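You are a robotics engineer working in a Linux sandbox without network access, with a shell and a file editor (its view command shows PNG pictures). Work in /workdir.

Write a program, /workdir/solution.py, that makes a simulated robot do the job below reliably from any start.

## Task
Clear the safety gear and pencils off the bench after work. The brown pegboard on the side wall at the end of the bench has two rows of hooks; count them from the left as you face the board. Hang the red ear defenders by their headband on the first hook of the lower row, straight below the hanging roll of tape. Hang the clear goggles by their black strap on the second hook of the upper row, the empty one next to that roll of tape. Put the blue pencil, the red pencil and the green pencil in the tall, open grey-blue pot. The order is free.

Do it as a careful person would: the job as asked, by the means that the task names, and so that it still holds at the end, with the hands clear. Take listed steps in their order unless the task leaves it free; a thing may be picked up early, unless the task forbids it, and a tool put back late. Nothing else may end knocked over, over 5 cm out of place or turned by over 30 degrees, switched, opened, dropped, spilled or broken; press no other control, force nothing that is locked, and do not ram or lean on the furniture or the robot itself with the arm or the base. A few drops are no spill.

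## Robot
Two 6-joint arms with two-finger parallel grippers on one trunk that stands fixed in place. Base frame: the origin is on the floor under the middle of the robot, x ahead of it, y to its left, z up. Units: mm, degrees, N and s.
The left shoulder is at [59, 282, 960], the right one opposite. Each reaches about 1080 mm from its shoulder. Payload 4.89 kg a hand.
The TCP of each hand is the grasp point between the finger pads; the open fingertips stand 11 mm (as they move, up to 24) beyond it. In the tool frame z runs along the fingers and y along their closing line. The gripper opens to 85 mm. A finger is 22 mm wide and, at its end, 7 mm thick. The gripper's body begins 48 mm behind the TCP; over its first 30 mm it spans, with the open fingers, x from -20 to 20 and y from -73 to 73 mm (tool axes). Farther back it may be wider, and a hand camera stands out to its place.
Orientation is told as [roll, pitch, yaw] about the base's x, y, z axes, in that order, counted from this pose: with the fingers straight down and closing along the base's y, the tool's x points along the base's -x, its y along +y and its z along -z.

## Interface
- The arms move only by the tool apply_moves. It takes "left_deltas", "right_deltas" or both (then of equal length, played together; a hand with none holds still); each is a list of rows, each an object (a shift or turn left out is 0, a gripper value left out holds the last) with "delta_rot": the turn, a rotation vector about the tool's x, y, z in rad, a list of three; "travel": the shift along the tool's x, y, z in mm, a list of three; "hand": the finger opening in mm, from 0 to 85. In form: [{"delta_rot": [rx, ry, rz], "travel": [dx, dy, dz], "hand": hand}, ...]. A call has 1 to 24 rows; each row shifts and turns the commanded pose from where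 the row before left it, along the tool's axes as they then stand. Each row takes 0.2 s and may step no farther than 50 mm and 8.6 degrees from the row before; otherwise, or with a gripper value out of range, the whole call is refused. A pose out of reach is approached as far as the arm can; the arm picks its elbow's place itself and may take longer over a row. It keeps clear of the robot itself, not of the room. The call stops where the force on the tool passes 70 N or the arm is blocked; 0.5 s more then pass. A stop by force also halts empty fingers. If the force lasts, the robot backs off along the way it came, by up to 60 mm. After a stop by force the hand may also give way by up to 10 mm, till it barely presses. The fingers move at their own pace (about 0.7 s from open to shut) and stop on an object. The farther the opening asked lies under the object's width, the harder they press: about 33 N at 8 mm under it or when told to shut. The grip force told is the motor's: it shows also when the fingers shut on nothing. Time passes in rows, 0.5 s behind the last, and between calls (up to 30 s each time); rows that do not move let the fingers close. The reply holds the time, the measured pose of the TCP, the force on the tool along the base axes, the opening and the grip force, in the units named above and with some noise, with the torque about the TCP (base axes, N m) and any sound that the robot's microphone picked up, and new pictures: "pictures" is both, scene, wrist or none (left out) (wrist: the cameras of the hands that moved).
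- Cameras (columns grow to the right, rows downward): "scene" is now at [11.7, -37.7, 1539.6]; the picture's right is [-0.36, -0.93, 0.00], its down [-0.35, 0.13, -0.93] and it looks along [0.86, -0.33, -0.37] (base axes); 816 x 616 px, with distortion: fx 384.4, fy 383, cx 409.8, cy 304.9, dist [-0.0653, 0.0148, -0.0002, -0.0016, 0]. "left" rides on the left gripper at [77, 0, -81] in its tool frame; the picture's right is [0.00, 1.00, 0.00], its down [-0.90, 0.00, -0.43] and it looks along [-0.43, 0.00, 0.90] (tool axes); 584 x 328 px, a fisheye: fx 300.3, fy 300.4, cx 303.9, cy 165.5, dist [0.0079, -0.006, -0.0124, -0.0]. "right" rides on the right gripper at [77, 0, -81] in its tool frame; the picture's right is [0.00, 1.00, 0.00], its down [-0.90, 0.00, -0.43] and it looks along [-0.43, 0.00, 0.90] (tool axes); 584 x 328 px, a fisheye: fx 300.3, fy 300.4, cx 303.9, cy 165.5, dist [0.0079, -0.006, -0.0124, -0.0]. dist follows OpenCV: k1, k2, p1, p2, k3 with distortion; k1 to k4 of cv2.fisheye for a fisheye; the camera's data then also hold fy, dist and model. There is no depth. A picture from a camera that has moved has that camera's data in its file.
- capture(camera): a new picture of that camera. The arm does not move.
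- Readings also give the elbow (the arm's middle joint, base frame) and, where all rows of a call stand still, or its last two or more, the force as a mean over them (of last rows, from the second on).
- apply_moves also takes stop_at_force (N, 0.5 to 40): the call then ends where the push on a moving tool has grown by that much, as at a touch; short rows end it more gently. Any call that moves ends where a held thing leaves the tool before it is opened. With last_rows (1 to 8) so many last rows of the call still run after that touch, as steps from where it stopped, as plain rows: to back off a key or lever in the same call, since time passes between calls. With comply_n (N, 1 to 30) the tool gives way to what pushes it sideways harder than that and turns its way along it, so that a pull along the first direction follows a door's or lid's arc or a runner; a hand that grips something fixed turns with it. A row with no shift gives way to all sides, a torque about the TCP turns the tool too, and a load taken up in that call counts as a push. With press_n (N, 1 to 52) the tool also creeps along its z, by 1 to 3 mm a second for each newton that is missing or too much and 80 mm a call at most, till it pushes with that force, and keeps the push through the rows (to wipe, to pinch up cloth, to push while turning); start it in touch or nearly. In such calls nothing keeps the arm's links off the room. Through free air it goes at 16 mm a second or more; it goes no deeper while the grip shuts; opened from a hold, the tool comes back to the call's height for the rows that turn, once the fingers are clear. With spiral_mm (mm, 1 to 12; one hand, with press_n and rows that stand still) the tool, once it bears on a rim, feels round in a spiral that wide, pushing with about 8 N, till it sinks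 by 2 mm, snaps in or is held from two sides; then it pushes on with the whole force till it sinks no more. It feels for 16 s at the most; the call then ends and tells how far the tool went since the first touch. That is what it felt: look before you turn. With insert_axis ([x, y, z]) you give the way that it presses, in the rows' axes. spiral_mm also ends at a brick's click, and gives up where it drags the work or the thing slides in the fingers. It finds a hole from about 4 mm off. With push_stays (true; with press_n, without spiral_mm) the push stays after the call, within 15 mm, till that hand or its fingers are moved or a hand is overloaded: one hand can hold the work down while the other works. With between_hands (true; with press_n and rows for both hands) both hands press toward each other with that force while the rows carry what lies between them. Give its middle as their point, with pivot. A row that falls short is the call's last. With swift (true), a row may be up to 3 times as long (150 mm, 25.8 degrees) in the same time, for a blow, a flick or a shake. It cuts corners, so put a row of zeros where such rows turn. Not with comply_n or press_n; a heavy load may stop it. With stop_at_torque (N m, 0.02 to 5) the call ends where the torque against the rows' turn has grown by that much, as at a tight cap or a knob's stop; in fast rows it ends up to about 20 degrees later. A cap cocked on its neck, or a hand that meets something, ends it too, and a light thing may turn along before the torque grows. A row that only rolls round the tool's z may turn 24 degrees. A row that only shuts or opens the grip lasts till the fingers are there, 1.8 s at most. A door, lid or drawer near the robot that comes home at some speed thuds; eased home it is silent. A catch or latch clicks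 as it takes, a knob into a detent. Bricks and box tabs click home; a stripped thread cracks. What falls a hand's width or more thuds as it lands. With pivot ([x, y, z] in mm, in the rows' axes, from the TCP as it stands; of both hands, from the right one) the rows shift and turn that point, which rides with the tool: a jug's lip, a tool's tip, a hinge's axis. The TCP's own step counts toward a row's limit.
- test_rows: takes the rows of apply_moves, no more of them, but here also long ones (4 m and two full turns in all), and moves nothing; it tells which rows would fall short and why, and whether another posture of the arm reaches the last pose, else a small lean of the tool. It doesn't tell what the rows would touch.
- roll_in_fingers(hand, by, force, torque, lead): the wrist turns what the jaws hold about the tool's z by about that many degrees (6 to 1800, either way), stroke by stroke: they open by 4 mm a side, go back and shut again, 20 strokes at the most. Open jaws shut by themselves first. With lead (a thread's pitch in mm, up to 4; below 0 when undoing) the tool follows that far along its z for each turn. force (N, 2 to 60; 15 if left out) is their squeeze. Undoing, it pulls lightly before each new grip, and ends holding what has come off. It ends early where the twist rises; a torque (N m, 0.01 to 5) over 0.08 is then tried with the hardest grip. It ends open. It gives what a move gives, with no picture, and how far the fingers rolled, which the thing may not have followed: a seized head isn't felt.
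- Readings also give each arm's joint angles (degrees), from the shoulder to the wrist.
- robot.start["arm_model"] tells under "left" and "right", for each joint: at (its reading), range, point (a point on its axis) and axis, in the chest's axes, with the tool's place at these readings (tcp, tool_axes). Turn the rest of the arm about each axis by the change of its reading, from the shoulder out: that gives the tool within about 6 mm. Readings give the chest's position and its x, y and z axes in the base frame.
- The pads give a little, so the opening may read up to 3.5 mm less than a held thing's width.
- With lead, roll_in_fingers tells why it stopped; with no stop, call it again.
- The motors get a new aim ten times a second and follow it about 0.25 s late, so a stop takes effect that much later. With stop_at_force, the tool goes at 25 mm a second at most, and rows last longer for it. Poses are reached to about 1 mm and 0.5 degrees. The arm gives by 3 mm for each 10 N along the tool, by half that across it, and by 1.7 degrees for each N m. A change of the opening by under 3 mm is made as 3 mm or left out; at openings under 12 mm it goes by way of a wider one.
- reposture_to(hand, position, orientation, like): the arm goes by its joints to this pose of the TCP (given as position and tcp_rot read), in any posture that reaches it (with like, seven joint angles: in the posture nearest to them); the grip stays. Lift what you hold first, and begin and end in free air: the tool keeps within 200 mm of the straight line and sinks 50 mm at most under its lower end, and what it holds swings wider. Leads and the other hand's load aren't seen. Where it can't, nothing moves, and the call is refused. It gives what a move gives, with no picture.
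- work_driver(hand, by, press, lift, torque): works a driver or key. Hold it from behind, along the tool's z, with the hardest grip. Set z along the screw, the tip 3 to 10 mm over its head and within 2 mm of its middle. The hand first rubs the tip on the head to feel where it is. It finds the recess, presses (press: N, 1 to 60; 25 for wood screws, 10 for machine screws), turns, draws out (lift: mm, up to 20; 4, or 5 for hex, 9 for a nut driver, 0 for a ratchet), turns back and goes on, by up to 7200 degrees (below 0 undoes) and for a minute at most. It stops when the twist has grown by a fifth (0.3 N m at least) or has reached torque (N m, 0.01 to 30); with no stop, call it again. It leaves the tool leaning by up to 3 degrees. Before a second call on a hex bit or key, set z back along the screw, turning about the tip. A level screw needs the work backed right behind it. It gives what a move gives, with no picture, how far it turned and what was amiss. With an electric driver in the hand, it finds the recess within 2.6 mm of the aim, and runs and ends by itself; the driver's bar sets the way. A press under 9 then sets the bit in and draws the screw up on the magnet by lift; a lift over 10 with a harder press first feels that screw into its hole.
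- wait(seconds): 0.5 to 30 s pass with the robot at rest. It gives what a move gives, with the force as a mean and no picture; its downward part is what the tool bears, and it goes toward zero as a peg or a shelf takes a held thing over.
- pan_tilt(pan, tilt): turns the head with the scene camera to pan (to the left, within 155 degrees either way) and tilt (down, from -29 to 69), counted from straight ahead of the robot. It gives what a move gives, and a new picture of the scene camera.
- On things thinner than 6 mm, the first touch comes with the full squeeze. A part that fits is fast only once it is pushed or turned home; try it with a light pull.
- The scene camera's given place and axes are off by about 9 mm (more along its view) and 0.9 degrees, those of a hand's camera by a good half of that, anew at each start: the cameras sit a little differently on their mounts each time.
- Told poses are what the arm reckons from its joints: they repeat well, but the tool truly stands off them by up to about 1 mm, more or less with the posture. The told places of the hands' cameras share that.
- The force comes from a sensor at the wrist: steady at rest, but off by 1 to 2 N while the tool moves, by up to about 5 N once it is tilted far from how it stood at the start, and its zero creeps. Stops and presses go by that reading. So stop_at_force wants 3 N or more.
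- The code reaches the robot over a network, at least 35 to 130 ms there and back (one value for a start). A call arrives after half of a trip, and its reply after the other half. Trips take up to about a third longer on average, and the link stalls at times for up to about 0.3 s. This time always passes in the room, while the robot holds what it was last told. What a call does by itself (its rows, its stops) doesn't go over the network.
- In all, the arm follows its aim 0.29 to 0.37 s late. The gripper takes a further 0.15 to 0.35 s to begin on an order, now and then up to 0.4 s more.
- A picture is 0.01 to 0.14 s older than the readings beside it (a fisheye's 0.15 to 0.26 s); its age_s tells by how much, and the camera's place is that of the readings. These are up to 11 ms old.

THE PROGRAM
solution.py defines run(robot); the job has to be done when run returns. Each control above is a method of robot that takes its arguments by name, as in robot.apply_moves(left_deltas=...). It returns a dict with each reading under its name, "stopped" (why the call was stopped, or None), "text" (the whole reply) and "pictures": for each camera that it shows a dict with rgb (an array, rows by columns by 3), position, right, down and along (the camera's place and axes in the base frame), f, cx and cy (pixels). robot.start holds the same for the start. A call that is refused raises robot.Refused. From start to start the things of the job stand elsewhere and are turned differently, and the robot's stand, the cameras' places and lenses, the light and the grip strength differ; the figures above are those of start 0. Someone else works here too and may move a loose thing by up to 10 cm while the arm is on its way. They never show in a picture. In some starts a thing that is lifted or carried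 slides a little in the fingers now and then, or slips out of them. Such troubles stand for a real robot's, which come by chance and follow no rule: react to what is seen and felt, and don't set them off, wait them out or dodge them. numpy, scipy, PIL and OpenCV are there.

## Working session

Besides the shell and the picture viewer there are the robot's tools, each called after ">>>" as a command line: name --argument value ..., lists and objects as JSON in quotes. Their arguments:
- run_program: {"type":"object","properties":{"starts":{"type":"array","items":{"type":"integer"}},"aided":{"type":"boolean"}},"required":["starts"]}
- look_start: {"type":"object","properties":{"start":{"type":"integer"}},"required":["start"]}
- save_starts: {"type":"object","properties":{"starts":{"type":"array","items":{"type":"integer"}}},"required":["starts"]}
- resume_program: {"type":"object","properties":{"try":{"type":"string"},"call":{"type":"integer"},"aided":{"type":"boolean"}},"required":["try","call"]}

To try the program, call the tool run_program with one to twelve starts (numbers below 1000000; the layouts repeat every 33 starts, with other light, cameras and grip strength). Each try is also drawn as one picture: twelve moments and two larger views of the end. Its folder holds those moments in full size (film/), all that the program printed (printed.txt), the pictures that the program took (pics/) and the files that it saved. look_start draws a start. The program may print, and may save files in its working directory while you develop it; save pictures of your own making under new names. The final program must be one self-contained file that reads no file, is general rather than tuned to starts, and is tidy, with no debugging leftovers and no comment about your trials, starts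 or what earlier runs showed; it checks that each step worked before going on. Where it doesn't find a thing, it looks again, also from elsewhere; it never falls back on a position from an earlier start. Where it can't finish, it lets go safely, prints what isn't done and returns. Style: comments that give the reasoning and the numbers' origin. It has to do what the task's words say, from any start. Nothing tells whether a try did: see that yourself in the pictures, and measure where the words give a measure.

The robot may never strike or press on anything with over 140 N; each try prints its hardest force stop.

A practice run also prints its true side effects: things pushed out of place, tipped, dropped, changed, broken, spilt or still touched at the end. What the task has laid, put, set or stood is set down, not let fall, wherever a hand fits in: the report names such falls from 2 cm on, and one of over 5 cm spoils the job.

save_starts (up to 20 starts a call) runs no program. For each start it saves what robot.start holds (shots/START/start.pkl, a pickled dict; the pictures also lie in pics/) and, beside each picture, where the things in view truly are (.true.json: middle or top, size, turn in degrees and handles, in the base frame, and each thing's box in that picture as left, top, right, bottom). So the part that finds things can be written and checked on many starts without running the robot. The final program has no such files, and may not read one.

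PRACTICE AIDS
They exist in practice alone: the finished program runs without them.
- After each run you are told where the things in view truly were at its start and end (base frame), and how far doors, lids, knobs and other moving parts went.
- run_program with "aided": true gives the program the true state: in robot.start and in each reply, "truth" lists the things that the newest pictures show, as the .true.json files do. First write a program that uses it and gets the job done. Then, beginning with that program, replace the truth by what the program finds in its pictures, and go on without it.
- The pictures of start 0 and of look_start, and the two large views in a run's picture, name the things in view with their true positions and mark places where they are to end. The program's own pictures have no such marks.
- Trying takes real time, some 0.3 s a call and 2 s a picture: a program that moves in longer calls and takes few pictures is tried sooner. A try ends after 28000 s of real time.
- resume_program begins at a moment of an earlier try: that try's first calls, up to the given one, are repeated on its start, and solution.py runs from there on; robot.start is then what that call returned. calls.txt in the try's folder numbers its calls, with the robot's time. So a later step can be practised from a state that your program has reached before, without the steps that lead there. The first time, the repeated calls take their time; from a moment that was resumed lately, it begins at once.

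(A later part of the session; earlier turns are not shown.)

```bash
cd /workdir; cat src/c_board.py src/d_things.py
```

```text
# ---------------------------------------------------------------- pegboard and hooks

def brown(view):
    red, green, blue = np.moveaxis(blur(view.rgb, 1.0) + 5, -1, 0)
    return ((red > 1.5 * blue) & (red > 1.15 * green) & (green > 1.1 * blue)).astype(np.float32)


def find_board(views):
    """The pegboard's frame: x to the right as one faces it, y into it, z up.

    It is the upright plane on which the holes that the first view shows fall on those of the
    others. Unequal baselines rule out the matches that are one hole off.
    """
    first, disc = views[0], np.ones((9, 9), np.uint8)
    inside = cv2.erode(cv2.morphologyEx(brown(first), cv2.MORPH_CLOSE, disc) * first.open, disc)
    count, labels, stats, _ = cv2.connectedComponentsWithStats(inside.astype(np.uint8))
    if count < 2 or stats[1:, 4].max() < 5000:
        raise Failed("no pegboard in view")
    pixels = np.argwhere(labels == 1 + stats[1:, 4].argmax())[::11, ::-1].astype(float)
    rays = first.rays(pixels)
    middle = unit(rays.mean(0))

    def frame(v):
        into = heading(v[1])
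        return Pose((first.pose.p + v[0] * middle), np.column_stack([np.cross(into, Z), into, Z]))

    def agreement(v, spots):
        board = frame(v)
        points = first.pose.p + rays * (v[0] * (middle @ board.R[:, 1]) / (rays @ board.R[:, 1]))[:, None]
        mine, total = sample(spots[0], pixels), 0.0
        for view, image in zip(views[1:], spots[1:]):
            at = view.project(points)
            other = sample(image, at) * view.sees(at)
            total += mine @ other / (np.linalg.norm(mine) * np.linalg.norm(other) + 1e-6)
        return total / (len(views) - 1)

    def holes(sigma):
        return [np.clip(blur(v.shade, sigma) - blur(v.shade, 3 * sigma), -0.1, 0.1) for v in views]

    rough, sharp = holes(2.0), holes(1.2)
    # The side wall is on the robot's right, at most 20 degrees off square.
    start = max(grid(np.arange(250, 800, 8), np.arange(-110, -69, 2)), key=lambda v: agreement(v, rough))
    best, score = maximise(lambda v: agreement(v, sharp), start, np.array([3, 1]))
    if score < 0.25:
        raise Failed("the pegboard's holes do not match between views")
    return frame(best)


def find_tape(views, board):
    """The middle of the roll of tape (board frame): a pale ring, 76 and 112 mm across, round brown."""
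    places = grid(np.arange(-450, 450, 4), [-25], np.arange(-350, 350, 4))
    angles = np.radians(np.arange(0, 360, 15))
    circle = np.column_stack([np.cos(angles), 0 * angles, np.sin(angles)])
    score = np.zeros(len(places))
    for view in views:
        image = blur(brown(view), 2)
        for radius, weight in ((12, 1.0), (47, -1.5), (75, 0.5)):
            at = view.project(board(places[:, None] + radius * circle))
            score += weight * np.where(view.sees(at), sample(image, at), 0.5).mean(1) / len(views)
    if score.max() < 0.5:
        raise Failed("no roll of tape on the pegboard")
    return places[score.argmax()] * [1, 0, 1]


class Hook:
    """A wire hook. Its frame is the board's, moved to where the stem would meet the board."""

    WIRE = 2.3               # its radius
    SEAT, BED = 45.0, 7.0    # where a band is to rest: out from the board, and over the root
    # Measured on pictures: the back wire's top, the root, the knee and the upturned tip's end.
    BACK, ROOT, KNEE, TIP = np.array([(0, -5, 16), (0, -5, 0), (0, -77, 2), (0, -85, 21)], float)
    PLATE = np.array([16.5, 0, 13]), np.array([0, -2, 8])    # a double hook's: half size, middle

    def __init__(self, prongs):
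        self.prongs, self.pose = prongs, None

    def wires(self):
        """Each straight piece as (start, end, whether it is the stem)."""
        return [(a + x * X, b + x * X, stem) for x in self.prongs for a, b, stem in
                ((self.ROOT, self.BACK, False), (self.ROOT, self.KNEE, True), (self.KNEE, self.TIP, False))]

    def points(self):
        return self.pose(np.vstack([np.linspace(a, b, 16) for a, b, _ in self.wires()]))

    def scores(self, views, images, board, places):
        """How well the hook fits at each place (board frame). The steel mirrors the room: upright
        parts are bluer than the board, while the stem mirrors the board and is browner still."""
        terms = []
        for view, (blue, tint) in zip(views, images):
            for a, b, stem in self.wires():
                at = view.project(board(places[:, None] + np.linspace(a, b, 10)[1:-1]))
                range_ = np.linalg.norm(board(places[0]) - view.pose.p)
                side = normals_of(at[:, -1:] - at[:, :1]) * max(2.5, 2 * self.WIRE * view.K[0, 0] / range_)
                image = -tint if stem else blue
                ridge = sample(image, at) - (sample(image, at + side) + sample(image, at - side)) / 2
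                terms.append((np.tanh(3 * ridge) * view.sees(at)).mean(1))
            if len(self.prongs) > 1:
                half, middle = self.PLATE
                rim = np.array([(i, 0, k) for i in (-1, -0.5, 0, 0.5, 1) for k in (-1, 0, 1)
                                if 1 in (abs(i), abs(k))])
                inner, outer = (view.project(board(places[:, None] + middle + rim * (half + d))) for d in (-2, 3))
                edge = np.tanh(3 * (sample(blue, inner) - sample(blue, outer))) * view.sees(inner)
                terms += [edge.mean(1)] * 2
        return np.mean(terms, 0)

    def find(self, views, board, low, high, step):
        """Searches between two corners (board frame), keeps the best place and tells its score."""
        images = [(blur(np.log(v.rgb[..., 2] + 10), 1.0),
                   blur(np.log((v.rgb[..., 2] + 10) / (v.rgb[..., 0] + 10)), 1.0)) for v in views]
        places = grid(*(np.arange(a, b + 0.1, step) for a, b in zip(low, high)))
        start = places[self.scores(views, images, board, places).argmax()]
        best, score = maximise(lambda v: self.scores(views, images, board, v[None])[0], start, np.ones(3))
        self.pose = Pose(board(best), board.R)
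        return score



# ---------------------------------------------------------------- the things to clear away
# Each has a name, a pose and points on its surface (own frame). find() searches the bench between
# two corners, refit() corrects the pose from a close view; both keep the old pose and return False
# if the thing is not there.

def standing_at(v):
    """The pose of a thing on the bench from x, y, z and its turn about the vertical."""
    return Pose(v[:3], turn(Z, v[3]))


def ball(centre, radii):
    """Points spread over an ellipsoid."""
    return centre + radii * np.array([heading(a, e) for e in range(-80, 81, 20) for a in range(0, 360, 18)])


class Gear:
    """A thing with a stiff dark loop to hang it by.

    Its frame, as it lies: origin on the bench under the loop's apex, x out through the apex, z up.
    The loop is an arc of an ellipse whose plane dips toward the apex; the band leans by itself
    and thins toward its ends.
    """

    ARC = 105    # the dark part reaches this far to each side of the apex

    def __init__(self, name, half_span, depth, dip, lean, width, thickness, body, red, holds):
        self.name, self.pose, self.red, self.holds = name, None, red, holds
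        self.half_span, self.depth, self.thickness = half_span, depth, thickness
        self.outward, self.apex = heading(0, -dip), width / 2 * Z
        self.across = heading(0, 90 - lean)    # along the band's width
        self.upward = heading(0, -lean)        # square to the band at the apex
        angles = np.linspace(-self.ARC, self.ARC, 31)
        self.line = np.array([self.middle(a) for a in angles])
        self.normals = np.array([self.normal(a) for a in angles])
        thick = self.normals * np.maximum(thickness * (1 - 0.55 * (angles / self.ARC) ** 2), 2)[:, None]
        outline = np.array([(1, 0.8), (0, 1), (-1, 0.8), (-1, -0.8), (0, -1), (1, -0.8)]) / 2
        self.sections = (self.line[:, None] + outline[:, :1] * thick[:, None]
                         + outline[:, 1:] * width * self.across)
        self.body, self.points = body, np.vstack([self.sections.reshape(-1, 3), body])

    def middle(self, angle):
        c, s, _ = heading(angle)
        return self.apex + self.depth * (c - 1) * self.outward + self.half_span * s * Y

    def normal(self, angle):
        c, s, _ = heading(angle)
        return unit(c / (self.depth * self.outward @ self.upward) * self.upward + s / self.half_span * Y)

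    def grips(self):
        """Ways to pinch the band from above, as (tool pose in own frame, opening, cost).

        The fingers sit well to one side of the apex, which has to stay free for the hook. The
        camera is on the apex's side; the hand may lean in the pads' plane.
        """
        for side, (rank, angle), lean in itertools.product((-1, 1), enumerate(self.holds), (12, 0, 24, -12, -24)):
            to_apex = -side * np.cross(self.across, self.normal(side * angle))
            R = axes_from(-self.across, to_apex) @ turn(Y, lean)
            grip = Pose(self.middle(side * angle) - 6 * R[:, 2], R)
            lowest = min(grip(box_corners(finger_boxes(opening)))[:, 2].min() for opening in (0, 30))
            for opening in (30, 22):    # the fingertips stay 3 mm over the bench
                yield (grip.shifted(max(0, 3 - lowest) * self.across), opening,
                       0.3 * rank + (abs(lean - 6) / 25) ** 2 + (30 - opening) / 10)

    def hanging(self, hook, yaw=0.0, lift=0.0, out=Hook.SEAT):
        """Its pose with the apex lift above the hook's stem and out from the board, turned by yaw.

        Its weight comes under the apex at 8 to 14 degrees off the plane it lay in. At 5 degrees
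        it has more room to the board, and settles by only a little.
        """
        R = turn(Z, yaw) @ np.column_stack([Z, -X, -Y]) @ turn(Y, -5)
        return hook.pose * Pose([0, -out, Hook.BED + self.thickness / 2 + lift] - R @ self.apex, R)

    def contrast(self, views, shades, pose, reach):
        """How much lighter it is just outside both outlines of the loop, on average over the part
        in view: 0.3 to 0.8 at the right pose, under 0.2 elsewhere."""
        total = count = 0.0
        for view, shade in zip(views, shades):
            at = view.project(pose(self.sections))
            middle = at.mean(1)
            side = normals_of(np.gradient(middle, axis=0))
            spread = ((at - middle[:, None]) * side[:, None]).sum(2)
            low, high = spread.min(1), spread.max(1)
            inset = np.minimum(reach, (high - low) / 2)
            probes = middle + np.array([low - reach, low + inset, high + reach, high - inset])[..., None] * side
            a, b, c, d = sample(shade, probes)
            seen = view.sees(probes).all(0)
            total, count = total + (np.tanh(2 * (a - b)) + np.tanh(2 * (c - d))) @ seen / 2, count + seen.sum()
        return total / max(count, 14)

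    def fit(self, views, posed, spread, starts=None):
        """Fits the loop's outline, coarse to fine. posed(v) is the pose for the variables v, which
        are expected within spread of 0. Returns the pose and its contrast."""
        spread = np.asarray(spread, float)
        best = None
        for sigma, reach in ((2.5, 4.0), (1.3, 2.2), (0.7, 1.4)):
            shades = [blur(v.shade, sigma) for v in views]

            def score(v):
                return self.contrast(views, shades, posed(v), reach) - 0.02 * ((v / spread) ** 2).sum()

            if best is None:
                best = 0 * spread if starts is None else max(starts, key=score)
            best, _ = maximise(score, best, spread * sigma / 8)
        return posed(best), self.contrast(views, shades, posed(best), reach)

    def lying_fit(self, views, pose):
        # Turning about the loop's own middle keeps the turn and the shifts apart in the search.
        hub = Pose(-self.depth * X, np.eye(3))
        return self.fit(views, lambda v: (pose * hub).nudged(np.r_[v[:2], 0, 0, 0, v[2]]) * hub.inverse(),
                        [12, 12, 7], grid(np.arange(-9, 10, 3), np.arange(-9, 10, 3), [0]))

    def refit(self, views):
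        pose, score = self.lying_fit(views, self.pose)
        print("   refit", self.name, round(score, 2), np.round(pose.gap(self.pose), 1))
        if score > 0.24:
            self.pose = pose
        return score > 0.24

    def held_fit(self, view, held):
        """Where it now sits in the tool frame; it may have slid or turned between the pads."""
        pinch = Pose(8 * Z, np.eye(3))
        pose, score = self.fit([view], lambda v: view.tool * pinch.nudged(v) * pinch.inverse() * held,
                               [5, 2, 6, 4, 14, 8],
                               grid([0], [0], [-6, 0, 6, 12], [0], np.arange(-39, 40, 3), np.arange(-12, 13, 3)))
        print("   held", self.name, round(score, 2), np.round((view.tool.inverse() * pose).gap(held), 1))
        if score < 0.35:
            raise Failed("the loop is not seen in the hand")
        return view.tool.inverse() * pose

    def hangs_on(self, hook, view):
        """Whether the view shows the loop at rest on the hook."""
        apex = Pose(self.apex, np.eye(3))
        hung = self.hanging(hook, 6) * apex
        _, score = self.fit([view], lambda v: hung.nudged(v) * apex.inverse(), [3, 8, 10, 14, 8, 8],
                            grid([-3, 0, 3], [-6, 0, 6], [-10, 0, 10], [-14, 0, 14], [-6, 0, 6], [-5, 0, 5]))
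        print("   hangs", self.name, round(score, 2))
        return score > 0.25

    def find(self, views, bench, low, high):
        cell, margin = 4.0, 220
        xs, ys = (np.arange(a - margin, b + margin, cell) for a, b in zip(low, high))
        disc = cv2.getStructuringElement(cv2.MORPH_ELLIPSE, (25, 25))
        darks = [np.minimum(blur(cv2.morphologyEx(v.shade, cv2.MORPH_BLACKHAT, disc), 1.0), 0.6) for v in views]
        reds = [np.clip(np.log((v.rgb[..., 0] + 10) / (v.rgb[..., 1] + 10)) - 0.2, 0, 0.6) for v in views]
        layers = {}

        def layer(images, z):
            """What the views agree on in the level plane z above the bench."""
            key = id(images), round(z / 5)
            if key not in layers:
                pixels = [v.project(grid(xs, ys, [bench + 5 * key[1]])) for v in views]
                seen = np.array([v.sees(at) for v, at in zip(views, pixels)])
                total = sum(sample(image, at) * s for image, at, s in zip(images, pixels, seen))
                layers[key] = (total / np.maximum(seen.sum(0), len(views) / 2)).reshape(len(xs), len(ys))
            return layers[key]

        # Dark on the loop and not dark beside it; red on the cups. That gives about 0.5 each.
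        probes = [(darks, self.line, 1.0), (darks, self.line + 22 * self.normals, -0.35),
                  (darks, self.line - 22 * self.normals, -0.35)]
        if len(self.red):
            probes.append((reds, self.red, 1.0))
        pad, found = int(margin / cell), []
        for yaw in range(0, 360, 5):
< truncated lines 282-308 >
...n from a frame 164 mm wide and 76 high."""
    frame = [np.array([-82, 0, z]) - [depth, 80, 0] * heading(a)
             for a in range(-90, 91, 6) for depth in (45, 76) for z in (2, 20, 38, 57, 76)]
    return Gear("goggles", half_span=80.5, depth=60.5, dip=20, lean=0, width=21, thickness=2,
                body=np.array(frame), red=np.empty((0, 3)), holds=(52, 42, 64))


class Pot:
    """Its frame: origin at the middle of its foot."""

    RADIUS, HEIGHT, FLOOR = 50.0, 140.0, 6.0
    SLACK = 14.0    # views from different sides put it up to 8 mm apart; more than this is a move

    def __init__(self):
        self.name, self.pose = "pot", None
        self.points = np.array([self.RADIUS * heading(a) + z * Z for a in range(0, 360, 8)
                                for z in np.linspace(0, self.HEIGHT, 18)])
        self.taken = cKDTree(np.empty((0, 3)))    # points on other things, where it cannot stand

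    def outline(self, view, feet):
        """Pixels on the rim (36 first), the foot's front and the two sides, with outward normals."""
        toward = (view.pose.p - feet.mean(0)) * [1, 1, 0]
        graze = np.arccos(min(1.0, self.RADIUS / np.linalg.norm(toward)))
        angle = np.r_[np.radians(np.arange(0, 360, 10)), np.linspace(-graze, graze, 12), np.repeat([graze, -graze], 9)]
        height = np.r_[[self.HEIGHT] * 36, [0] * 12, np.tile(np.linspace(10, self.HEIGHT - 10, 9), 2)]
        out = np.outer(np.cos(angle), unit(toward)) + np.outer(np.sin(angle), np.cross(Z, unit(toward)))
        along = np.vstack([np.cross(Z, out[:48]), [Z] * 18])
        points = feet[:, None] + self.RADIUS * out + np.outer(height, Z)
        points[:, :36] -= 1.5 * out[:36]    # the middle of the 3 mm wall
        at = view.project(points)
        side = normals_of(view.project(points + along) - at)
        return at, side * np.sign(((view.project(points + out) - at) * side).sum(-1, keepdims=True))

    def scores(self, views, colours, feet, reach):
        """For each place: a pale rim all round a darker mouth, an outline, and a bluish body."""
        core = np.array([32 * heading(a) + z * Z for a in range(0, 360, 72) for z in (20, 55, 90, 125)])
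        rim = edge = seen = blue = shown = 0.0
        for view, colour in zip(views, colours):
            (at, out), inside = self.outline(view, feet), view.project(feet[:, None] + core)
            on, inner, outer = (sample(colour, at + k * reach * out) for k in (0, -1.6, 1.3))
            visible, body = view.sees(at), sample(colour, inside)
            rim = rim + np.tanh(5 * (on - inner)[..., 1]) * visible
            edge = edge + np.tanh(2 * np.linalg.norm(outer - inner, axis=-1)) * visible
            blue = blue + np.clip((body[..., 2] - body[..., 0] + 0.05) / 0.12, 0, 1) * view.sees(inside)
            seen, shown = seen + visible, shown + view.sees(inside)
        least = max(1, len(views) / 3)    # what is hardly in view must not score high
        arcs = rim[:, :36].reshape(-1, 6, 6).sum(2) / np.maximum(seen[:, :36].reshape(-1, 6, 6).sum(2), 4 * least)
        edge = edge.sum(1) / np.maximum(seen.sum(1), 44 * least)
        bluish = np.minimum(blue.sum(1) / np.maximum(shown.sum(1), 1) / 0.6, 1)
        return (np.sort(arcs, 1)[:, :5].mean(1) + edge) / 2 * bluish

    def find(self, views, bench, low, high):
        rough, sharp = ([blur(np.log(v.rgb + 10), sigma) for v in views] for sigma in (1.6, 0.9))
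        feet = grid(np.arange(low[0], high[0], 4), np.arange(low[1], high[1], 4), [bench])
        feet = feet[self.taken.query(feet + 50 * Z, distance_upper_bound=30)[0] > 30]
        # The outline depends a little on where the pot stands, so it is scored patch by patch.
        patch = (feet[:, 0] // 80) * 1000 + feet[:, 1] // 80
        score = np.empty(len(feet))
        for key in np.unique(patch):
            score[patch == key] = self.scores(views, rough, feet[patch == key], 2.5)
        best, top = maximise(lambda v: self.scores(views, sharp, np.r_[v, bench][None], 1.6)[0],
                             feet[score.argmax(), :2], np.array([2, 2]))
        print("   find pot", round(score.max(), 2), round(top, 2), best.round(1))
        # The pot gives 0.45 to 0.9, the machines up to 0.45. A best match that lies just where the
        # pot was is the pot, even if a hand hides part of it.
        stayed = self.pose is not None and np.linalg.norm(best - self.pose.p[:2]) < self.SLACK
        there = (score.max() + top) / 2 > (0.3 if stayed else 0.5)
        if there:
            self.pose = standing_at([*best, bench, 0])
        return there

    def refit(self, views):
        foot = self.pose.p
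        return self.find(views, foot[2], foot - 120, foot + 120)


class Pencil:
    """Its frame: origin at the blunt end of its axis, x toward the point, z up as it lies."""

    LENGTH, PAINTED, RADIUS = 175.0, 157.0, 3.6

    def __init__(self, colour):
        self.colour, self.name, self.pose = colour, colour + " pencil", None
        self.points = grid(np.linspace(0, self.LENGTH, 36), [-self.RADIUS, self.RADIUS], [1])
        self.body = np.empty((0, 3))    # no part of it is in the way of its own grips

    def grips(self):
        """Ways to pinch it near an end, as (tool pose in own frame, opening, cost).

        The pot is only 35 mm shorter than the pencil, so the nearer the end, the lower it can be
        set down. The camera is on the free end's side. The pads must reach under the pencil's
        axis, 3.6 mm over the bench: so the hand leans only along the pencil, and not far.
        """
        for (at, yaw, cost), lean, opening in itertools.product(
                ((13, 0, 0), (148, 180, 0.8), (28, 0, 1.5)), (6, 0, 14, -8), (22, 16)):
            R = turn(Z, yaw) @ axes_from(-Z, X) @ turn(Y, lean)
            # The pads meet the pencil at their lowest corner when they lean, else at their middle.
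            grip = Pose(at * X - R @ [-lean / 3, 0, tip_reach(7) - 3], R)
            yield self.on_bench(grip, 7), opening, cost + ((lean - 6) / 12) ** 2 + (22 - opening) / 8

    def on_bench(self, tool, opening):
        """The tool pose (own frame) raised or lowered till the fingers just touch the bench."""
        return tool.shifted(-(tool(box_corners(finger_boxes(opening)))[:, 2].min() + self.RADIUS) * Z)

    def rakes(self, at, way):
        """Ways to push it sideways at this place with the shut fingertips, as (tool pose, cost).

        Their leading edge comes down behind it, or with less room on its shoulder, and the hand
        leans the way it will go. The pads' flat sides push best. The fingers' backs need 6 mm less
        room, but they are bevelled, and leaning farther they would ride over it.
        """
        styles = ([(roll, lean, PAD_HALF, lean / 40) for roll in (0, 180) for lean in (8, 20, 32)]
                  + [(roll, 28, 7, 2) for roll in (-90, 90)])
        for (roll, lean, half, cost), behind in itertools.product(styles, (8, 4, 0)):
            leaning = turn(np.cross(Z, way), lean)
            edge = leaning @ (half * way - tip_reach(0) * Z)
            tool = Pose(at * X - behind * way - edge, leaning @ axes_from(-Z, turn(Z, roll) @ way))
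            yield self.on_bench(tool, 0), cost + (8 - behind) / 4

    def pushed(self, at, shift):
        """Its pose after such a push: it swings about its farther end."""
        hinge = Pose(self.LENGTH * (at < self.LENGTH / 2) * X, np.eye(3))
        angle = np.degrees(np.arctan(shift[1] / (at - hinge.p[0])))
        return self.pose * hinge * standing_at([0, 0, 0, angle]) * hinge.inverse()

    def ends(self, held):
        """The gripped end and the free end, in the tool frame."""
        return sorted(held([0 * X, self.LENGTH * X]), key=np.linalg.norm)

    def upright(self, held, end, azimuth, tilt):
        """The tool pose that puts the free end at end, with the hand pointing along the azimuth
        and the pencil's top tilted that way."""
        top, foot = self.ends(held)
        R = (axes_from(-heading(azimuth, 90 - tilt), heading(azimuth))
             @ axes_from(foot - top, np.cross(foot - top, Y)).T)
        return Pose(end - R @ foot, R)

    def paint(self, view):
        """How strongly each pixel has this pencil's colour; about 0 on the bench."""
        red, green, blue = np.moveaxis(np.log(blur(view.rgb, 0.6) + 15), -1, 0)
        return {"red": red - green - np.abs(green - blue), "blue": blue - np.maximum(green, red),
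                "green": 2 * np.minimum(green - red, green - blue)}[self.colour]

    def strip(self, views, images, pose, along, across):
        """The views' middle value on a patch of the pencil's frame; NaN where none sees it."""
        points = pose(grid(along, across, [0]))
        values = []
        for view, image in zip(views, images):
            at = view.project(points)
            values.append(np.ma.masked_array(sample(image, at), ~view.sees(at)))
        return np.ma.median(np.ma.stack(values), 0).filled(np.nan).reshape(len(along), len(across))

    def aligned(self, views, pose):
        """The pose with its axis on the streak of paint and its ends on the paint's ends; None
        unless most of the length in view is painted."""
        paints = [self.paint(v) for v in views]
        along, across = np.arange(-30, self.PAINTED + 31, 1.0), np.arange(-14, 14.1, 0.5)
        body = (along > 8) & (along < self.PAINTED - 8)
        for _ in range(3):
            patch = self.strip(views, paints, pose, along, across)
            seen = np.isfinite(patch).all(1)
            if (seen & body).sum() < 30:
                return None
            patch = np.nan_to_num(patch)
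            patch -= np.percentile(patch, 25, axis=1, keepdims=True)
            peak = patch.max(1)
            level = max(np.median(peak[seen & body]), 0.2)
            rows = seen & body & (peak > 0.5 * level)
            if rows.sum() < 25:
                return None
            weight = np.clip(patch[rows] - 0.6 * peak[rows, None], 0, None)
            slope, offset = np.polyfit(along[rows], weight @ across / weight.sum(1), 1)
            pose = pose * standing_at([0, offset, 0, np.degrees(np.arctan(slope))])
        # Slide a bar of the painted length along the axis; what is hidden counts neither way.
        painted = np.clip(patch[:, np.abs(across) < 2].mean(1) / level - 0.5, -0.5, 0.5) * seen
        slides = np.arange(-28, 29)
        fits = [painted[(along >= s) & (along < s + self.PAINTED)].sum() - 0.01 * abs(s) for s in slides]
        slide = slides[np.argmax(fits)]
        print("   aligned", self.name, round(level, 2), round(rows.sum() / (seen & body).sum(), 2), slide)
        return pose * Pose(slide * X, np.eye(3)) if rows.sum() > 0.8 * (seen & body).sum() and abs(slide) < 28 else None

    def refit(self, views):
        pose = self.aligned(views, self.pose)
        self.pose = pose or self.pose
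        return pose is not None

    def find(self, views, bench, low, high):
        """Looks for a thin, long streak of the colour: it scores about 0.3, a paint stain 0.1."""
        cell = 2.0
        xs, ys = (np.arange(a - 90, b + 90, cell) for a, b in zip(low, high))
        paints = [self.paint(v) for v in views]
        flat = np.nan_to_num(self.strip(views, paints, Pose((bench + self.RADIUS) * Z, np.eye(3)), xs, ys))
        offsets = grid(np.arange(-42, 43), np.arange(-42, 43)) * cell
        found = []
        for yaw in range(0, 180, 3):
            d, n = heading(yaw)[:2], heading(yaw + 90)[:2]
            # A streak stands out on both sides, 10 mm away; a wide patch of the colour does not.
            sides = [cv2.warpAffine(flat, np.column_stack([np.eye(2), s * 10 / cell * n[::-1]]), flat.shape[::-1])
                     for s in (-1, 1)]
            ridge = np.clip(flat - np.maximum(*sides), -0.1, 0.3)
            line = (np.abs(offsets @ d) < self.PAINTED / 2) * np.exp(-(offsets @ n / 2) ** 2)
            score = cv2.filter2D(ridge, -1, (line / line.sum()).reshape(85, 85), borderType=cv2.BORDER_CONSTANT)
            i, j = np.unravel_index(score.argmax(), score.shape)
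            found.append((score.max(), xs[i], ys[j], yaw))
        score, x, y, yaw = max(found)
        middle = standing_at([x, y, bench + self.RADIUS, yaw])
        print("   find", self.name, round(score, 2), x, y, yaw)
        pose = self.aligned(views, middle * Pose(-self.PAINTED / 2 * X, np.eye(3))) if score > 0.16 else None
        if pose is None:
            return False
        # The point is at the end where bare wood, yellower than the bench, follows the paint.
        channel = 1 if self.colour == "red" else 0    # one in which the paint's blur looks least like wood
        woods = [np.log((v.rgb[..., channel] + 15) / (v.rgb[..., 2] + 15)) for v in views]

        def wood(end):
            patch = self.strip(views, woods, end, self.PAINTED + np.arange(4, 12), [-8, -1, 0, 1, 8])
            return np.nan_to_num(patch[:, 1:4].mean() - patch[:, ::4].mean(), nan=0.04)

        self.pose = max(pose, pose * standing_at([self.PAINTED, 0, 0, 180]), key=wood)
        return True

    def held_fit(self, view, tool, held):
        """Where it now sits in the tool frame, from the other hand's view: it may have turned
        about the pads' closing line. The two arms' poses may disagree by a few mm."""
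        top, foot = self.ends(held)
        pinch = Pose(top - (top[0] / (foot - top)[0]) * (foot - top), np.eye(3))
        line = np.linspace(pinch.p, foot, 24)[4:-3]
        paint = self.paint(view)

        def turned(angle):
            return pinch * Pose(0 * Z, turn(Y, angle)) * pinch.inverse()

        def score(angle, offset):
            at = view.project((tool * turned(angle))(line))
            side = normals_of(at[-1] - at[0])
            middle, left, right = (sample(paint, at + (offset + d) * side) for d in (0, -7, 7))
            return (np.clip(middle - np.maximum(left, right), -0.1, 0.4) * view.sees(at)).mean()

        best = max(grid(np.arange(-70, 70.1, 1), np.arange(-5, 6)), key=lambda v: score(*v) - 1e-3 * abs(v[1]))
        print("   held", self.name, round(score(*best), 2), best)
        if score(*best) < 0.12:
            raise Failed("the pencil is not seen in the hand")
        return turned(best[0]) * held

    def stands_in(self, pot, view):
        """Whether the view shows its paint inside the pot's mouth: 100 square mm of it at least."""
        mouth = pot.pose(np.array([(pot.RADIUS - 7) * heading(a) + pot.HEIGHT * Z for a in range(0, 360, 15)]))
        inside = cv2.fillConvexPoly(np.zeros_like(view.open), view.project(mouth).astype(np.int32), 1) * view.open
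        pixel = np.linalg.norm(mouth.mean(0) - view.pose.p) / view.K[0, 0]
        paint = self.paint(view)
        if not inside.any():
            return False
        area = ((paint - max(np.median(paint[inside > 0]), 0) > 0.25) & (inside > 0)).sum() * pixel ** 2
        print("   in pot", self.name, round(area), round(np.median(paint[inside > 0]), 2))
        return area > 100
```

```bash
cd /workdir; cat src/e_arm.py src/f_room.py
```

```text
# ---------------------------------------------------------------- arms

class Arm:
    """One arm: its kinematics in the posture it starts in (elbow up), its readings and its moves."""

    # From arm_model: upper arm, forearm, the wrist's offsets to the side and ahead, wrist to TCP.
    UPPER, FORE, SIDE, AHEAD, HAND = 425.0, 392.2, 133.5, 100.0, 242.0
    # Joint ranges with a margin. The elbow stays off its full stretch and the fifth joint off the
    # straight wrist; beyond 145 degrees the gripper would fold against the forearm.
    LIMITS = np.array([(-100, 100), (-85, 100), (14, 155), (-58, 265), (18, 145), (-170, 170)])

    def __init__(self, robot, side):
        self.robot, self.side, self.mount = robot, side, np.zeros(6)
        self.base = np.add(robot.start["chest position"], robot.start["arm_model"][side]["point"][0])
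        self.mirror = np.diag([1, -np.sign(self.base[1]), 1])    # the left arm mirrors the right
        self.read(robot.start)

    def read(self, reply):
        told = {key[len(self.side) + 1:]: value for key, value in reply.items() if key.startswith(self.side)}
        self.pose = Pose(told["position"],
                         Rotation.from_euler("xyz", told["tcp_rot"], degrees=True).as_matrix() @ DOWN)
        self.joints, self.opening = np.delete(told["joint angles"], 2), told["grip_width"]

    def forward(self, q):
        """The tool's pose, and the places of the elbow, the three wrist joints and the TCP."""
        wrist = turn(Y, q[1] + q[2] - q[3])
        R = wrist @ turn(X, 90 - q[4]) @ DOWN @ turn(Z, q[5])
        links = [self.UPPER * turn(Y, q[1]) @ Z, self.FORE * turn(Y, q[1] + q[2]) @ Z, self.SIDE * Y,
                 self.AHEAD * wrist @ X, self.HAND * R @ Z]
        frame = self.mirror @ turn(Z, q[0])
        chain = self.base + np.cumsum(links, 0) @ frame.T
        return Pose(chain[-1], frame @ R @ self.mirror), chain

    def solve(self, pose):
        """The joint angles for a tool pose; None where it is out of reach."""
        R = self.mirror @ pose.R @ self.mirror
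        wrist = self.mirror @ (pose.p - self.base) - self.HAND * R[:, 2]
        if np.hypot(*wrist[:2]) < 2 * self.SIDE:
            return None
        swing = np.arctan2(wrist[1], wrist[0]) - np.arcsin(self.SIDE / np.hypot(*wrist[:2]))
        back = turn(Z, -np.degrees(swing))
        R, wrist = back @ R, back @ wrist
        pitch = np.arctan2(-R[0, 2], -R[2, 2])
        ahead = heading(0, -np.degrees(pitch))
        out, _, up = wrist - self.AHEAD * ahead
        elbow = np.arccos(np.clip((out ** 2 + up ** 2 - self.UPPER ** 2 - self.FORE ** 2)
                                  / (2 * self.UPPER * self.FORE), -1, 1))
        shoulder = np.arctan2(out, up) - np.arctan2(self.FORE * np.sin(elbow),
                                                    self.UPPER + self.FORE * np.cos(elbow))
        q = np.degrees([swing, shoulder, elbow, shoulder + elbow - pitch, np.arccos(np.clip(R[1, 2], -1, 1)),
                        np.arctan2(ahead @ R[:, 1], -ahead @ R[:, 0])])
        q[3] = (q[3] + 75) % 360 - 75
        return q if (np.clip(q, *self.LIMITS.T) == q).all() else None

    def balls(self, q):
        """Centres and radii of balls that cover the links up to the wrist; sizes from pictures."""
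        elbow, first, second, third, _ = self.forward(q)[1]
        centres = np.vstack([np.linspace(self.base, elbow, 8), np.linspace(elbow, first, 9)[1:-1],
                             np.linspace(first, second, 4), np.linspace(second, third, 3)[1:]])
        return centres, np.repeat([75.0, 55.0, 66.0], [8, 7, 6])

    def strain(self, poses):
        """For a short straight move through these poses: 0 well inside the joints' limits, 1 at a
        limit, infinite beyond one. The spare 15 degrees leave room for later corrections."""
        joints = [self.solve(pose) for pose in poses]
        if any(q is None for q in joints) or np.ptp(joints, axis=0).max() > 120:
            return np.inf
        spare = np.minimum(joints - self.LIMITS[:, 0], self.LIMITS[:, 1] - joints).min()
        return max(0.0, 1 - spare / 15) ** 2

    def play(self, rows, **options):
        reply = self.robot.apply_moves(**{self.side + "_deltas": rows}, **options)
        self.read(reply)
        return reply

    def follow(self, poses, step=35.0, touch=None):
        """Goes through the poses in straight lines, step mm a row. With touch (N) it ends at a
        push that hard and returns True; any other stop is a failure."""
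        dense = [self.pose]
        for pose in poses:
            start, (distance, angle) = dense[-1], dense[-1].gap(pose)
            count = int(max(distance / step, angle / min(7.0, step / 3))) + 1
            dense += [start.toward(pose, (i + 1) / count) for i in range(count)]
        for first in range(1, len(dense), 22):
            part = [self.pose] + dense[first:first + 22]
            rows = [dict(travel=(a.R.T @ (b.p - a.p)).tolist(),
                         delta_rot=Rotation.from_matrix(a.R.T @ b.R).as_rotvec().tolist())
                    for a, b in zip(part, part[1:])]
            # Two still rows let the arm, which runs 0.35 s late, arrive before it is read.
            stopped = self.play(rows + [{}, {}], **({"stop_at_force": touch} if touch else {}))["stopped"]
            if stopped:
                print("   stopped:", stopped)
                if touch and "force" in stopped:
                    return True
                raise Failed(f"the {self.side} arm was stopped: {stopped}")
            if np.any(np.greater(self.pose.gap(part[-1]), (8, 3))):
                raise Failed(f"the {self.side} arm fell short")
        return False

    def grip(self, opening):
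        self.play([dict(hand=float(opening)), {}, {}])

    def look(self):
        """A picture with the arm at rest; it is up to 0.26 s older than the readings."""
        picture = self.play([{}], pictures="wrist")["pictures"][self.side]
        return View(picture, self.mount, self.pose, self.opening)


# ---------------------------------------------------------------- keeping clear

class Room:
    """What an arm has to keep clear of: bench, pegboard, what stands about, and the other arm."""

    BOARD_ZONE = 100.0    # hooks and what hangs on them stand out from the board by up to this much
    CLEAR = 25.0          # the gap kept in free travel; the arm cuts corners and the map is rough

    def __init__(self, arms, things):
        self.arms, self.things = arms, things
        self.bench, self.front = 0.0, 0.0    # the height of the bench's top, the x of its front edge
        self.board, self.fixed = None, np.empty((0, 3))

    def other(self, arm):
        return self.arms[arm is self.arms[0]]

    def obstacles(self, arm, but=None, alone=False):
        """A tree of the points on all that stands about, but for one thing; and on the other arm,
        unless that will have made way."""
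        parts = [self.fixed] + [t.pose(t.points) for t in self.things if t is not but and t.pose is not None]
        if not alone:
            other = self.other(arm)
            parts += [ball(*b) for b in zip(*other.balls(other.joints))]
            parts += [other.pose(ball(-back * Z, [100, 75, 50])) for back in (20, 90, 160)]
        return cKDTree(np.vstack(parts))

    def gap(self, tree, arm, pose, opening, load=None):
        """The least distance, up to 40 mm, from hand, links and load (points in the tool frame)
        to the obstacles; minus infinity where the pose is out of reach."""
        q = arm.solve(pose)
        if q is None:
            return -np.inf
        centres, radii = arm.balls(q)
        gaps = [hand_gap(tree.data[tree.query_ball_point(pose(-110 * Z), 200)], pose, opening),
                (tree.query(centres, distance_upper_bound=120)[0] - radii).min()]
        if load is not None:
            points = pose(load)
            gaps += [tree.query(points, distance_upper_bound=40)[0].min(),
                     (cKDTree(points).query(centres)[0] - radii).min()]
        return min(gaps)

    def free_gap(self, tree, arm, pose, load):
        """Like gap, with the bench's top and the zone before the pegboard counted too."""
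        points = pose(np.vstack([box_corners(hand_boxes(arm.opening))] + ([] if load is None else [load])))
        gaps = [self.gap(tree, arm, pose, arm.opening, load), points[:, 2].min() - self.bench]
        if self.board is not None:
            gaps.append(-self.board.inverse()(points)[:, 1].max() - self.BOARD_ZONE)
        return min(gaps)

    def way(self, arm, goal, carried=None, held=None):
        """Tool poses along a clear way to the goal. It is straight in the joints, so that it stays
        within their ranges; where that is not clear it rises at its ends or bends in the middle."""
        tree, load = self.obstacles(arm, carried), None if carried is None else held(carried.points)
        end, end_gap = arm.solve(goal), self.free_gap(tree, arm, goal, load)
        if end is None or end_gap < 0:
            raise Failed(f"the {arm.side} arm has no room at its goal")
        start = np.clip(arm.joints, *(arm.LIMITS + [0.5, -0.5]).T)
        here = arm.forward(start)[0]
        need = min(self.CLEAR, self.free_gap(tree, arm, here, load) - 3, end_gap - 3)
        middle = arm.forward((start + end) / 2)[0]
        bends = grid([0, -130], [0, -130, 130], [0, 130, 260])
        for rise, bend, sink in sorted(itertools.product((0, 70, 160), bends, (0, 70, 160)),
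                                       key=lambda v: v[0] + np.linalg.norm(v[1]) + v[2]):
            vias = [pose.shifted(by) for pose, by in ((here, rise * Z), (middle, bend), (goal, sink * Z)) if by.any()]
            joints = [start] + [arm.solve(via) for via in vias] + [end]
            if any(q is None for q in joints):
                continue
            # A step of 3 degrees moves the hand by 45 mm at the most, less than its own thickness.
            poses = [arm.forward(q)[0] for a, b in zip(joints, joints[1:])
                     for q in np.linspace(a, b, int(np.abs(b - a).max() / 3) + 2)[1:]]
            if all(self.free_gap(tree, arm, pose, load) >= need for pose in poses[:-1]):
                return poses[:-1] + [goal]
        raise Failed(f"the {arm.side} arm has no clear way")

    def travel(self, arm, goal, carried=None, held=None):
        arm.follow(self.way(arm, goal, carried, held), 45 if carried is None else 30)
```

```bash
cd /workdir; sed -n 1,330p src/g_job.py
```

```text
# ---------------------------------------------------------------- the job

def tightness(gap):
    """The cost of passing this close; the hand's and the map's errors add up to about 4 mm."""
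    return np.inf if gap < 4 else (max(0.0, 15 - gap) / 7) ** 2


def cheapest(options, what):
    """The option, a tuple that begins with its cost, that costs least."""
    best = min(options, key=lambda option: option[0], default=[np.inf])
    if best[0] == np.inf:
        raise Failed(f"no clear way {what}")
    return best


class Job:
    TRIES = 5
    HALVES = np.arange(460, -90, -90), np.arange(-500, -40, 90)    # camera places along the bench
    EMPTY = 2.5    # shut on nothing the fingers read 0; on the thinnest thing, the strap, over 5
    # The loop's way onto its hook, as (added yaw, lift, out): before the board, before the tip,
    # over the seat, and on it. A lift of 32 clears the tip by 16, less where the loop curves down.
    HANG_WAY = (15, 32, 200), (4, 32, 125), (0, 32, Hook.SEAT), (0, 0, Hook.SEAT)

    def __init__(self, robot):
        self.arms = self.right, self.left = Arm(robot, "right"), Arm(robot, "left")
        # The lower row's first hook has two prongs, the upper row's second has one.
        self.hooks = {ear_defenders(): Hook((-10.5, 10.5)), goggles(): Hook((0,))}
        self.pot, self.pencils = Pot(), [Pencil(colour) for colour in ("blue", "red", "green")]
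        self.room = Room(self.arms, [*self.hooks, self.pot, *self.pencils])
        self.todo = [*self.hooks, *self.pencils]
        self.holding = None    # arm, thing and the tool's pose at the grip, while a thing is held

    # ---- looking

    def park(self, arm):
        """Out of the other arm's way, over the floor in front of the bench."""
        place = Pose(arm.mirror @ [380, -430, 1250], DOWN)
        if arm.pose.gap(place)[0] > 10:
            self.room.travel(arm, place)

    def looks(self, arm, opening, cameras):
        """Yields views from those of the cameras (eye, along, top) that the arm can get to."""
        if abs(arm.opening - opening) > 3:
            arm.grip(opening)
        for camera in cameras:
            try:
                way = self.room.way(arm, aim_camera(*camera))
            except Failed:
                continue
            arm.follow(way, 45)
            yield arm.look()

    def views(self, arm, opening, cameras):
        views = list(self.looks(arm, opening, cameras))
        if len(views) < 2:
            raise Failed(f"the {arm.side} arm finds too few places to look from")
        return views

    def nearer_arm(self, place):
        """The arm on that side of the bench, with the other one parked."""
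        arm = self.right if place[1] < -60 else self.left
        self.park(self.room.other(arm))
        return arm

    def sweep(self, ys, x=490, pitch=-52):
        """Views of the bench from 450 mm over it, and the corners of the part that they show.
        Their zigzag gives level edges parallax too."""
        views = self.views(self.nearer_arm([x, np.mean(ys)]), 0, [
            ([x, y, 1300] + 35 * (-1) ** i * heading(0, pitch + 90), heading(0, pitch), -X) for i, y in enumerate(ys)])
        return views, (520, min(ys) - 175), (980, max(ys) + 130)

    def find(self, thing, views, low, high):
        """Searches the views for a thing. Pencils seen in or over the pot do not lie on the bench."""
        if thing in self.pencils and self.pot.pose is not None:
            for view in views:
                view.hide(self.pot.pose(self.pot.points * [1.2, 1.2, 1.25]))
        return thing.find(views, self.room.bench, low, high)

    def find_nearby(self, thing):
        """Searches round the thing's last place; it may have been moved by 100 mm."""
        if thing.pose is None:
            return False
        middle = thing.pose(thing.points.mean(0))
        views, _, _ = self.sweep(middle[1] + np.array([-120, -40, 40, 120]))
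        return self.find(thing, views, middle[:2] - 230, middle[:2] + 230)

    def find_anywhere(self, thing):
        """Searches the whole bench, then once more from steeper views that see behind things."""
        thing.pose = None
        return any(self.find(thing, *self.sweep(ys, *where)) for where in ((), (620, -72)) for ys in self.HALVES)

    def survey(self):
        room = self.room
        for arm in self.arms:
            arm.mount = calibrate(self.views(arm, 85, [(arm.mirror @ eye, heading(0, -85), -X)
                                                       for eye in ([600, -240, 1250], [560, -420, 1250])]))
        halves = [self.sweep(ys) for ys in self.HALVES]
        points = np.vstack([stereo_points(views) for views, _, _ in halves])
        room.bench = bench_height(points)
        room.front = np.percentile(points[np.abs(points[:, 2] - room.bench) < 4, 0], 5)
        print("   bench", round(room.bench, 1), round(room.front))
        for thing in room.things:
            # The gear is likelier at the pegboard's end of the bench, the rest in its middle.
            if not any(self.find(thing, *half) for half in halves[::-1 if thing in self.hooks else 1]):
                self.find_anywhere(thing)
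        room.fixed = standing_obstacles(points, room.bench,
                                        [t.pose(t.points) for t in room.things if t.pose is not None])
        if self.pot.pose is not None:
            self.pot.taken = cKDTree(room.fixed)

    def board_cameras(self, middle):
        """Places 250 mm round a point before the board, far enough apart to give its depth. For
        the squarer ones the hand is rolled, or the wrist would fold too far."""
        into = self.room.board.R[:, 1]
        square = np.degrees(np.arctan2(into[1], into[0]))
        return [(middle - 250 * heading(square + a, e), heading(square + a, e + 6), top)
                for a, e, top in ((21, 10, -Z), (36, 24, -Z), (10, 40, X - Z), (1, 24, X - Z), (11, -4, X - Z))]

    def find_hooks(self):
        """Finds the hooks still wanted from the roll of tape, then measures them from close by."""
        self.park(self.left)
        far = self.views(self.right, 85, [(np.array(eye), heading(-55, 10), -Z)
                                          for eye in ((380, -390, 1480), (450, -400, 1560), (520, -420, 1490))])
        board = self.room.board = find_board(far)
        tape = find_tape(far, board)
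        # Straight below the tape, and the next to its right; the tape's middle is 40 mm under its row.
        windows = ((-15, 0, -280), (15, 0, -90)), ((90, 0, 15), (270, 0, 60))
        for (gear, hook), (low, high) in zip(self.hooks.items(), windows):
            if hook.pose is None:
                hook.find(far, board, tape + low, tape + high, 3)
                near = self.views(self.right, 85, self.board_cameras(hook.pose(-40 * Y)))
                rough = board.inverse()(hook.pose.p)
                score = hook.find(near, board, rough - [14, 10, 14], rough + [14, 10, 14], 2)
                print("   hook", gear.name, round(score, 2), hook.pose.p.round(1), len(near), board(rough).round(1))
                if score < 0.25:
                    hook.pose = None

    def watch_pot(self, watcher, azimuth):
        """A view in which the free hand's camera has found the pot. It looks square to the plane
        in which the other hand, pointing along the azimuth, brings a pencil."""
        foot, side = self.pot.pose.p, -watcher.mirror[1, 1]
        eyes = [foot + distance * heading(azimuth + side * off) + 330 * Z
                for off in (85, 100, 70, 115) for distance in (340, 400)]
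        for view in itertools.islice(self.looks(watcher, 85, [(e, foot + 200 * Z - e, -Z) for e in eyes]), 3):
            if self.pot.refit([view]):
                return view
        self.pot.pose = None
        raise Failed("the pot is not seen")

    def in_place(self, things):
        """Those of the things that are seen on their hooks or in the pot, in up to three views."""
        seen = []
        for gear, hook in self.hooks.items():
            if gear in things and hook.pose is not None:
                self.park(self.left)
                views = self.looks(self.right, 85, self.board_cameras(hook.pose([0, -100, -40])))
                if any(gear.hangs_on(hook, view) for view in itertools.islice(views, 3)):
                    gear.pose = gear.hanging(hook)
                    seen.append(gear)
        pencils = [p for p in self.pencils if p in things]
        if pencils and self.pot.pose is not None:
            rim = self.pot.pose(Pot.HEIGHT * Z)
            eyes = [rim - 260 * heading(a, -e) for e in (50, 38) for a in (0, -25, 25)]
            for view in itertools.islice(self.looks(self.nearer_arm(rim), 85, [(e, rim - e, -X) for e in eyes]), 3):
                if self.pot.refit([view]):
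                    for pencil in [p for p in pencils if p not in seen and p.stands_in(self.pot, view)]:
                        pencil.pose = None
                        seen.append(pencil)
                if all(p in seen for p in pencils):
                    break
        return seen

    # ---- planning

    def way_in(self, thing, tool, back):
        """The tool that far back on its way to a thing: along the fingers, or to a pencil plumb."""
        return tool.backed(back) if thing in self.hooks else tool.shifted(back * Z)

    def reach_cost(self, tree, arm, thing, grip, opening, allowance=0.0):
        """How near to the joints' limits and to the neighbours the way to this grip is."""
        poses = [self.way_in(thing, thing.pose * grip, back) for back in (0, 25, 70, 140)]
        cost = arm.strain(poses) + abs(poses[0].p - arm.base)[1] / 400
        if cost == np.inf:
            return cost
        return cost + tightness(allowance + min(hand_gap(thing.body, grip, opening),
                                                *(self.room.gap(tree, arm, pose, opening) for pose in poses)))

    def at_hook(self, gear, held, yaw, stage):
        """The tool pose for a stage of HANG_WAY. Lifting brings the inner finger up to the hook,
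        so the loop is also shifted toward the fingers' side, by a third as much."""
        hook, (more, lift, out) = self.hooks[gear], self.HANG_WAY[stage]
        tool = gear.hanging(hook, yaw + more, lift, out) * held.inverse()
        return tool.shifted(-np.sign(held.inverse().p[1]) * lift / 3 * hook.pose.R[:, 0])

    def hang_plan(self, gear, held):
        """(cost, yaw): turning the loop a little on the hook spares the wrist its fold."""
        hook = self.hooks[gear]
        others = np.vstack([hook.points()] + [g.pose(g.points) for g in self.hooks if g not in self.todo])

        def cost(yaw):
            poses = [self.at_hook(gear, held, yaw, stage) for stage in range(4)]
            to_board = -(hook.pose.inverse() * gear.hanging(hook, yaw))(gear.points)[:, 1].max()
            gap = min(hand_gap(others, poses[2], gear.thickness), hand_gap(others, poses[3], 28), to_board + 6)
            return self.right.strain(poses + [poses[3].backed(55)]) + tightness(gap) + (yaw / 15) ** 2

        return min((cost(yaw), yaw) for yaw in range(0, 26, 4))

    def grip_plan(self, thing):
        """(cost, arm, grip in the thing's frame, opening) of the best grip; cost inf if none."""
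        best = np.inf, None, None, None
        if thing.pose is None or thing in self.hooks and self.hooks[thing].pose is None:
            return best
        for arm in [self.right] if thing in self.hooks else self.arms:
            tree = self.room.obstacles(arm, thing, alone=True)
            for grip, opening, cost in sorted(thing.grips(), key=lambda option: option[2]):
                if cost < best[0]:
                    cost += self.reach_cost(tree, arm, thing, grip, opening)
                if cost < best[0] and thing in self.hooks:
                    cost += self.hang_plan(thing, grip.inverse())[0]
                if cost < best[0]:
                    best = cost, arm, grip, opening
        return best

    def rake_plan(self, pencil):
        """(cost, arm, tool pose in the pencil's frame, shift) of a push after which it can be gripped.
        The map's noise swells the machines by 10 mm and more, so the fingers may go 7 mm nearer."""
        trees = {arm: self.room.obstacles(arm, pencil, alone=True) for arm in self.arms}
        lying, best = pencil.pose, (np.inf,)
        for at, way, length in itertools.product((15, 55, 120, 150), (Y, -Y), (25, 45, 70)):
            pencil.pose = pencil.pushed(at, length * way)
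            points, after = pencil.pose(pencil.points), self.grip_plan(pencil)[0]
            pencil.pose, shift = lying, length * lying.R @ way
            moved = points[np.abs(pencil.points[:, 0] - at) < 60]
            if after >= best[0] or moved[:, 0].min() < self.room.front or trees[self.left].query(moved)[0].min() < 6:
                continue
            for (rake, cost), (arm, tree) in itertools.product(pencil.rakes(at, way), trees.items()):
                cost += after + tightness(7 + self.room.gap(tree, arm, (lying * rake).shifted(shift), 0))
                if cost < best[0]:
                    best = min(best, (cost + self.reach_cost(tree, arm, pencil, rake, 0, 7), arm, rake, shift),
                               key=lambda option: option[0])
        return cheapest([best], f"to the {pencil.name}")

    def pot_plan(self, arm, pencil, held, avoid=()):
        """(cost, azimuth of the hand at the pot). Those in avoid have been blocked before."""
        tree, options = self.room.obstacles(arm, pencil), []
        for off in range(-75, 76, 15):
            azimuth = (50 + off) * arm.mirror[1, 1]
            poses = [self.at_pot(pencil, held, azimuth, height) for height in (180, 90, Pot.FLOOR)]
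            # The fingers are meant to pass the rim closely; only the rest of the room counts here.
            gap = min(self.room.gap(tree, arm, pose.shifted(25 * Z), 20) for pose in poses)
            options.append((arm.strain(poses) + tightness(gap) + (off / 60) ** 2
                            + sum(5 * (abs(azimuth - a) < 20) for a in avoid), azimuth))
        return cheapest(options, "into the pot")

    def at_pot(self, pencil, held, azimuth, height):
        """The tool pose with the pencil's foot at this height over the pot's foot.

        The pencil goes in tilted by 18 degrees, nearly as it will lean, so that it hardly falls
        when let go. Its foot passes the rim in the middle. Each has its own lane, 12 mm apart.
        """
        lane = (12, -12, 0)[sum(p not in self.todo for p in self.pencils) % 3]
        foot = (self.pot.pose.p + height * Z + lane * heading(azimuth + 90)
                - np.interp(height, [Pot.FLOOR, 180], [22, 0]) * heading(azimuth))
        return pencil.upright(held, foot, azimuth, 18)

    # ---- handling

    def reach(self, arm, thing, grip, opening):
        """Brings the fingers to the grip, looking at the thing twice on the way. At a pencil they
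        go on till they feel the bench. Returns how much higher than meant they ended."""
        self.park(self.room.other(arm))
        arm.grip(opening)
        planned = thing.pose * grip
        self.room.travel(arm, self.way_in(thing, planned, 140))
        for back in (55, 8):
            if not thing.refit([arm.look()]) or np.any(np.greater((thing.pose * grip).gap(planned), (10, 7))):
                raise Failed(f"the {thing.name} is not where it was")
            if arm.follow([self.way_in(thing, thing.pose * grip, back)], 8, touch=4):
                raise Failed(f"something is in the way to the {thing.name}")
        tool = thing.pose * grip
        if arm.follow([self.way_in(thing, tool, 0 if thing in self.hooks else -7)], 1.5, touch=3):
            arm.follow([arm.pose.shifted(0.6 * Z)])
        print("   reach", thing.name, arm.side, (arm.pose.p - tool.p).round(1), grip.p.round(), opening)
        return arm.pose.p[2] - tool.p[2]

    def pick(self, thing):
        """Grips the thing and lifts it; returns the arm and the thing's pose in the tool frame."""
        _, arm, grip, opening = cheapest([self.grip_plan(thing)], f"to the {thing.name}")
        if self.reach(arm, thing, grip, opening) > 4.5:
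            raise Failed(f"a finger has come down on something at the {thing.name}")
        arm.grip(0)
        print("   width", arm.opening)
        if not self.EMPTY < arm.opening < 14:
            raise Failed(f"the grip has missed the {thing.name}")
        self.holding = arm, thing, arm.pose
        held = arm.pose.inverse() * thing.pose
        arm.follow([arm.pose.shifted(20 * Z), arm.pose.shifted(90 * Z)], 10)
        return arm, held

    def draw_out(self, pencil):
        """Draws a pencil away from a neighbour that leaves the hand no room; the gripper's body
        needs 66 mm to each side."""
        _, arm, rake, shift = self.rake_plan(pencil)
        self.reach(arm, pencil, rake, 0)
        arm.follow([arm.pose.shifted(shift - 1.5 * Z)], 4, touch=12)    # sinking keeps it in touch
        arm.follow([arm.pose.shifted(120 * Z)], 20)
        if not self.find_nearby(pencil):
            raise Failed(f"the {pencil.name} is lost from view")

    def let_go(self, arm, opening):
        if arm.opening < self.EMPTY:
            raise Failed("the hand is empty")
        arm.grip(opening)
        self.holding = None

    def hang(self, gear):
        hook = self.hooks[gear]
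        if hook.pose is None:
            self.find_hooks()
        if hook.pose is None:
            raise Failed("its hook is not seen")
        arm, held = self.pick(gear)
        width = arm.opening

        def hold():
            """The loop may slide between the pads at any time; if it swings far, it prises them apart."""
            view = arm.look()
            if abs(arm.opening - width) > 3:
```

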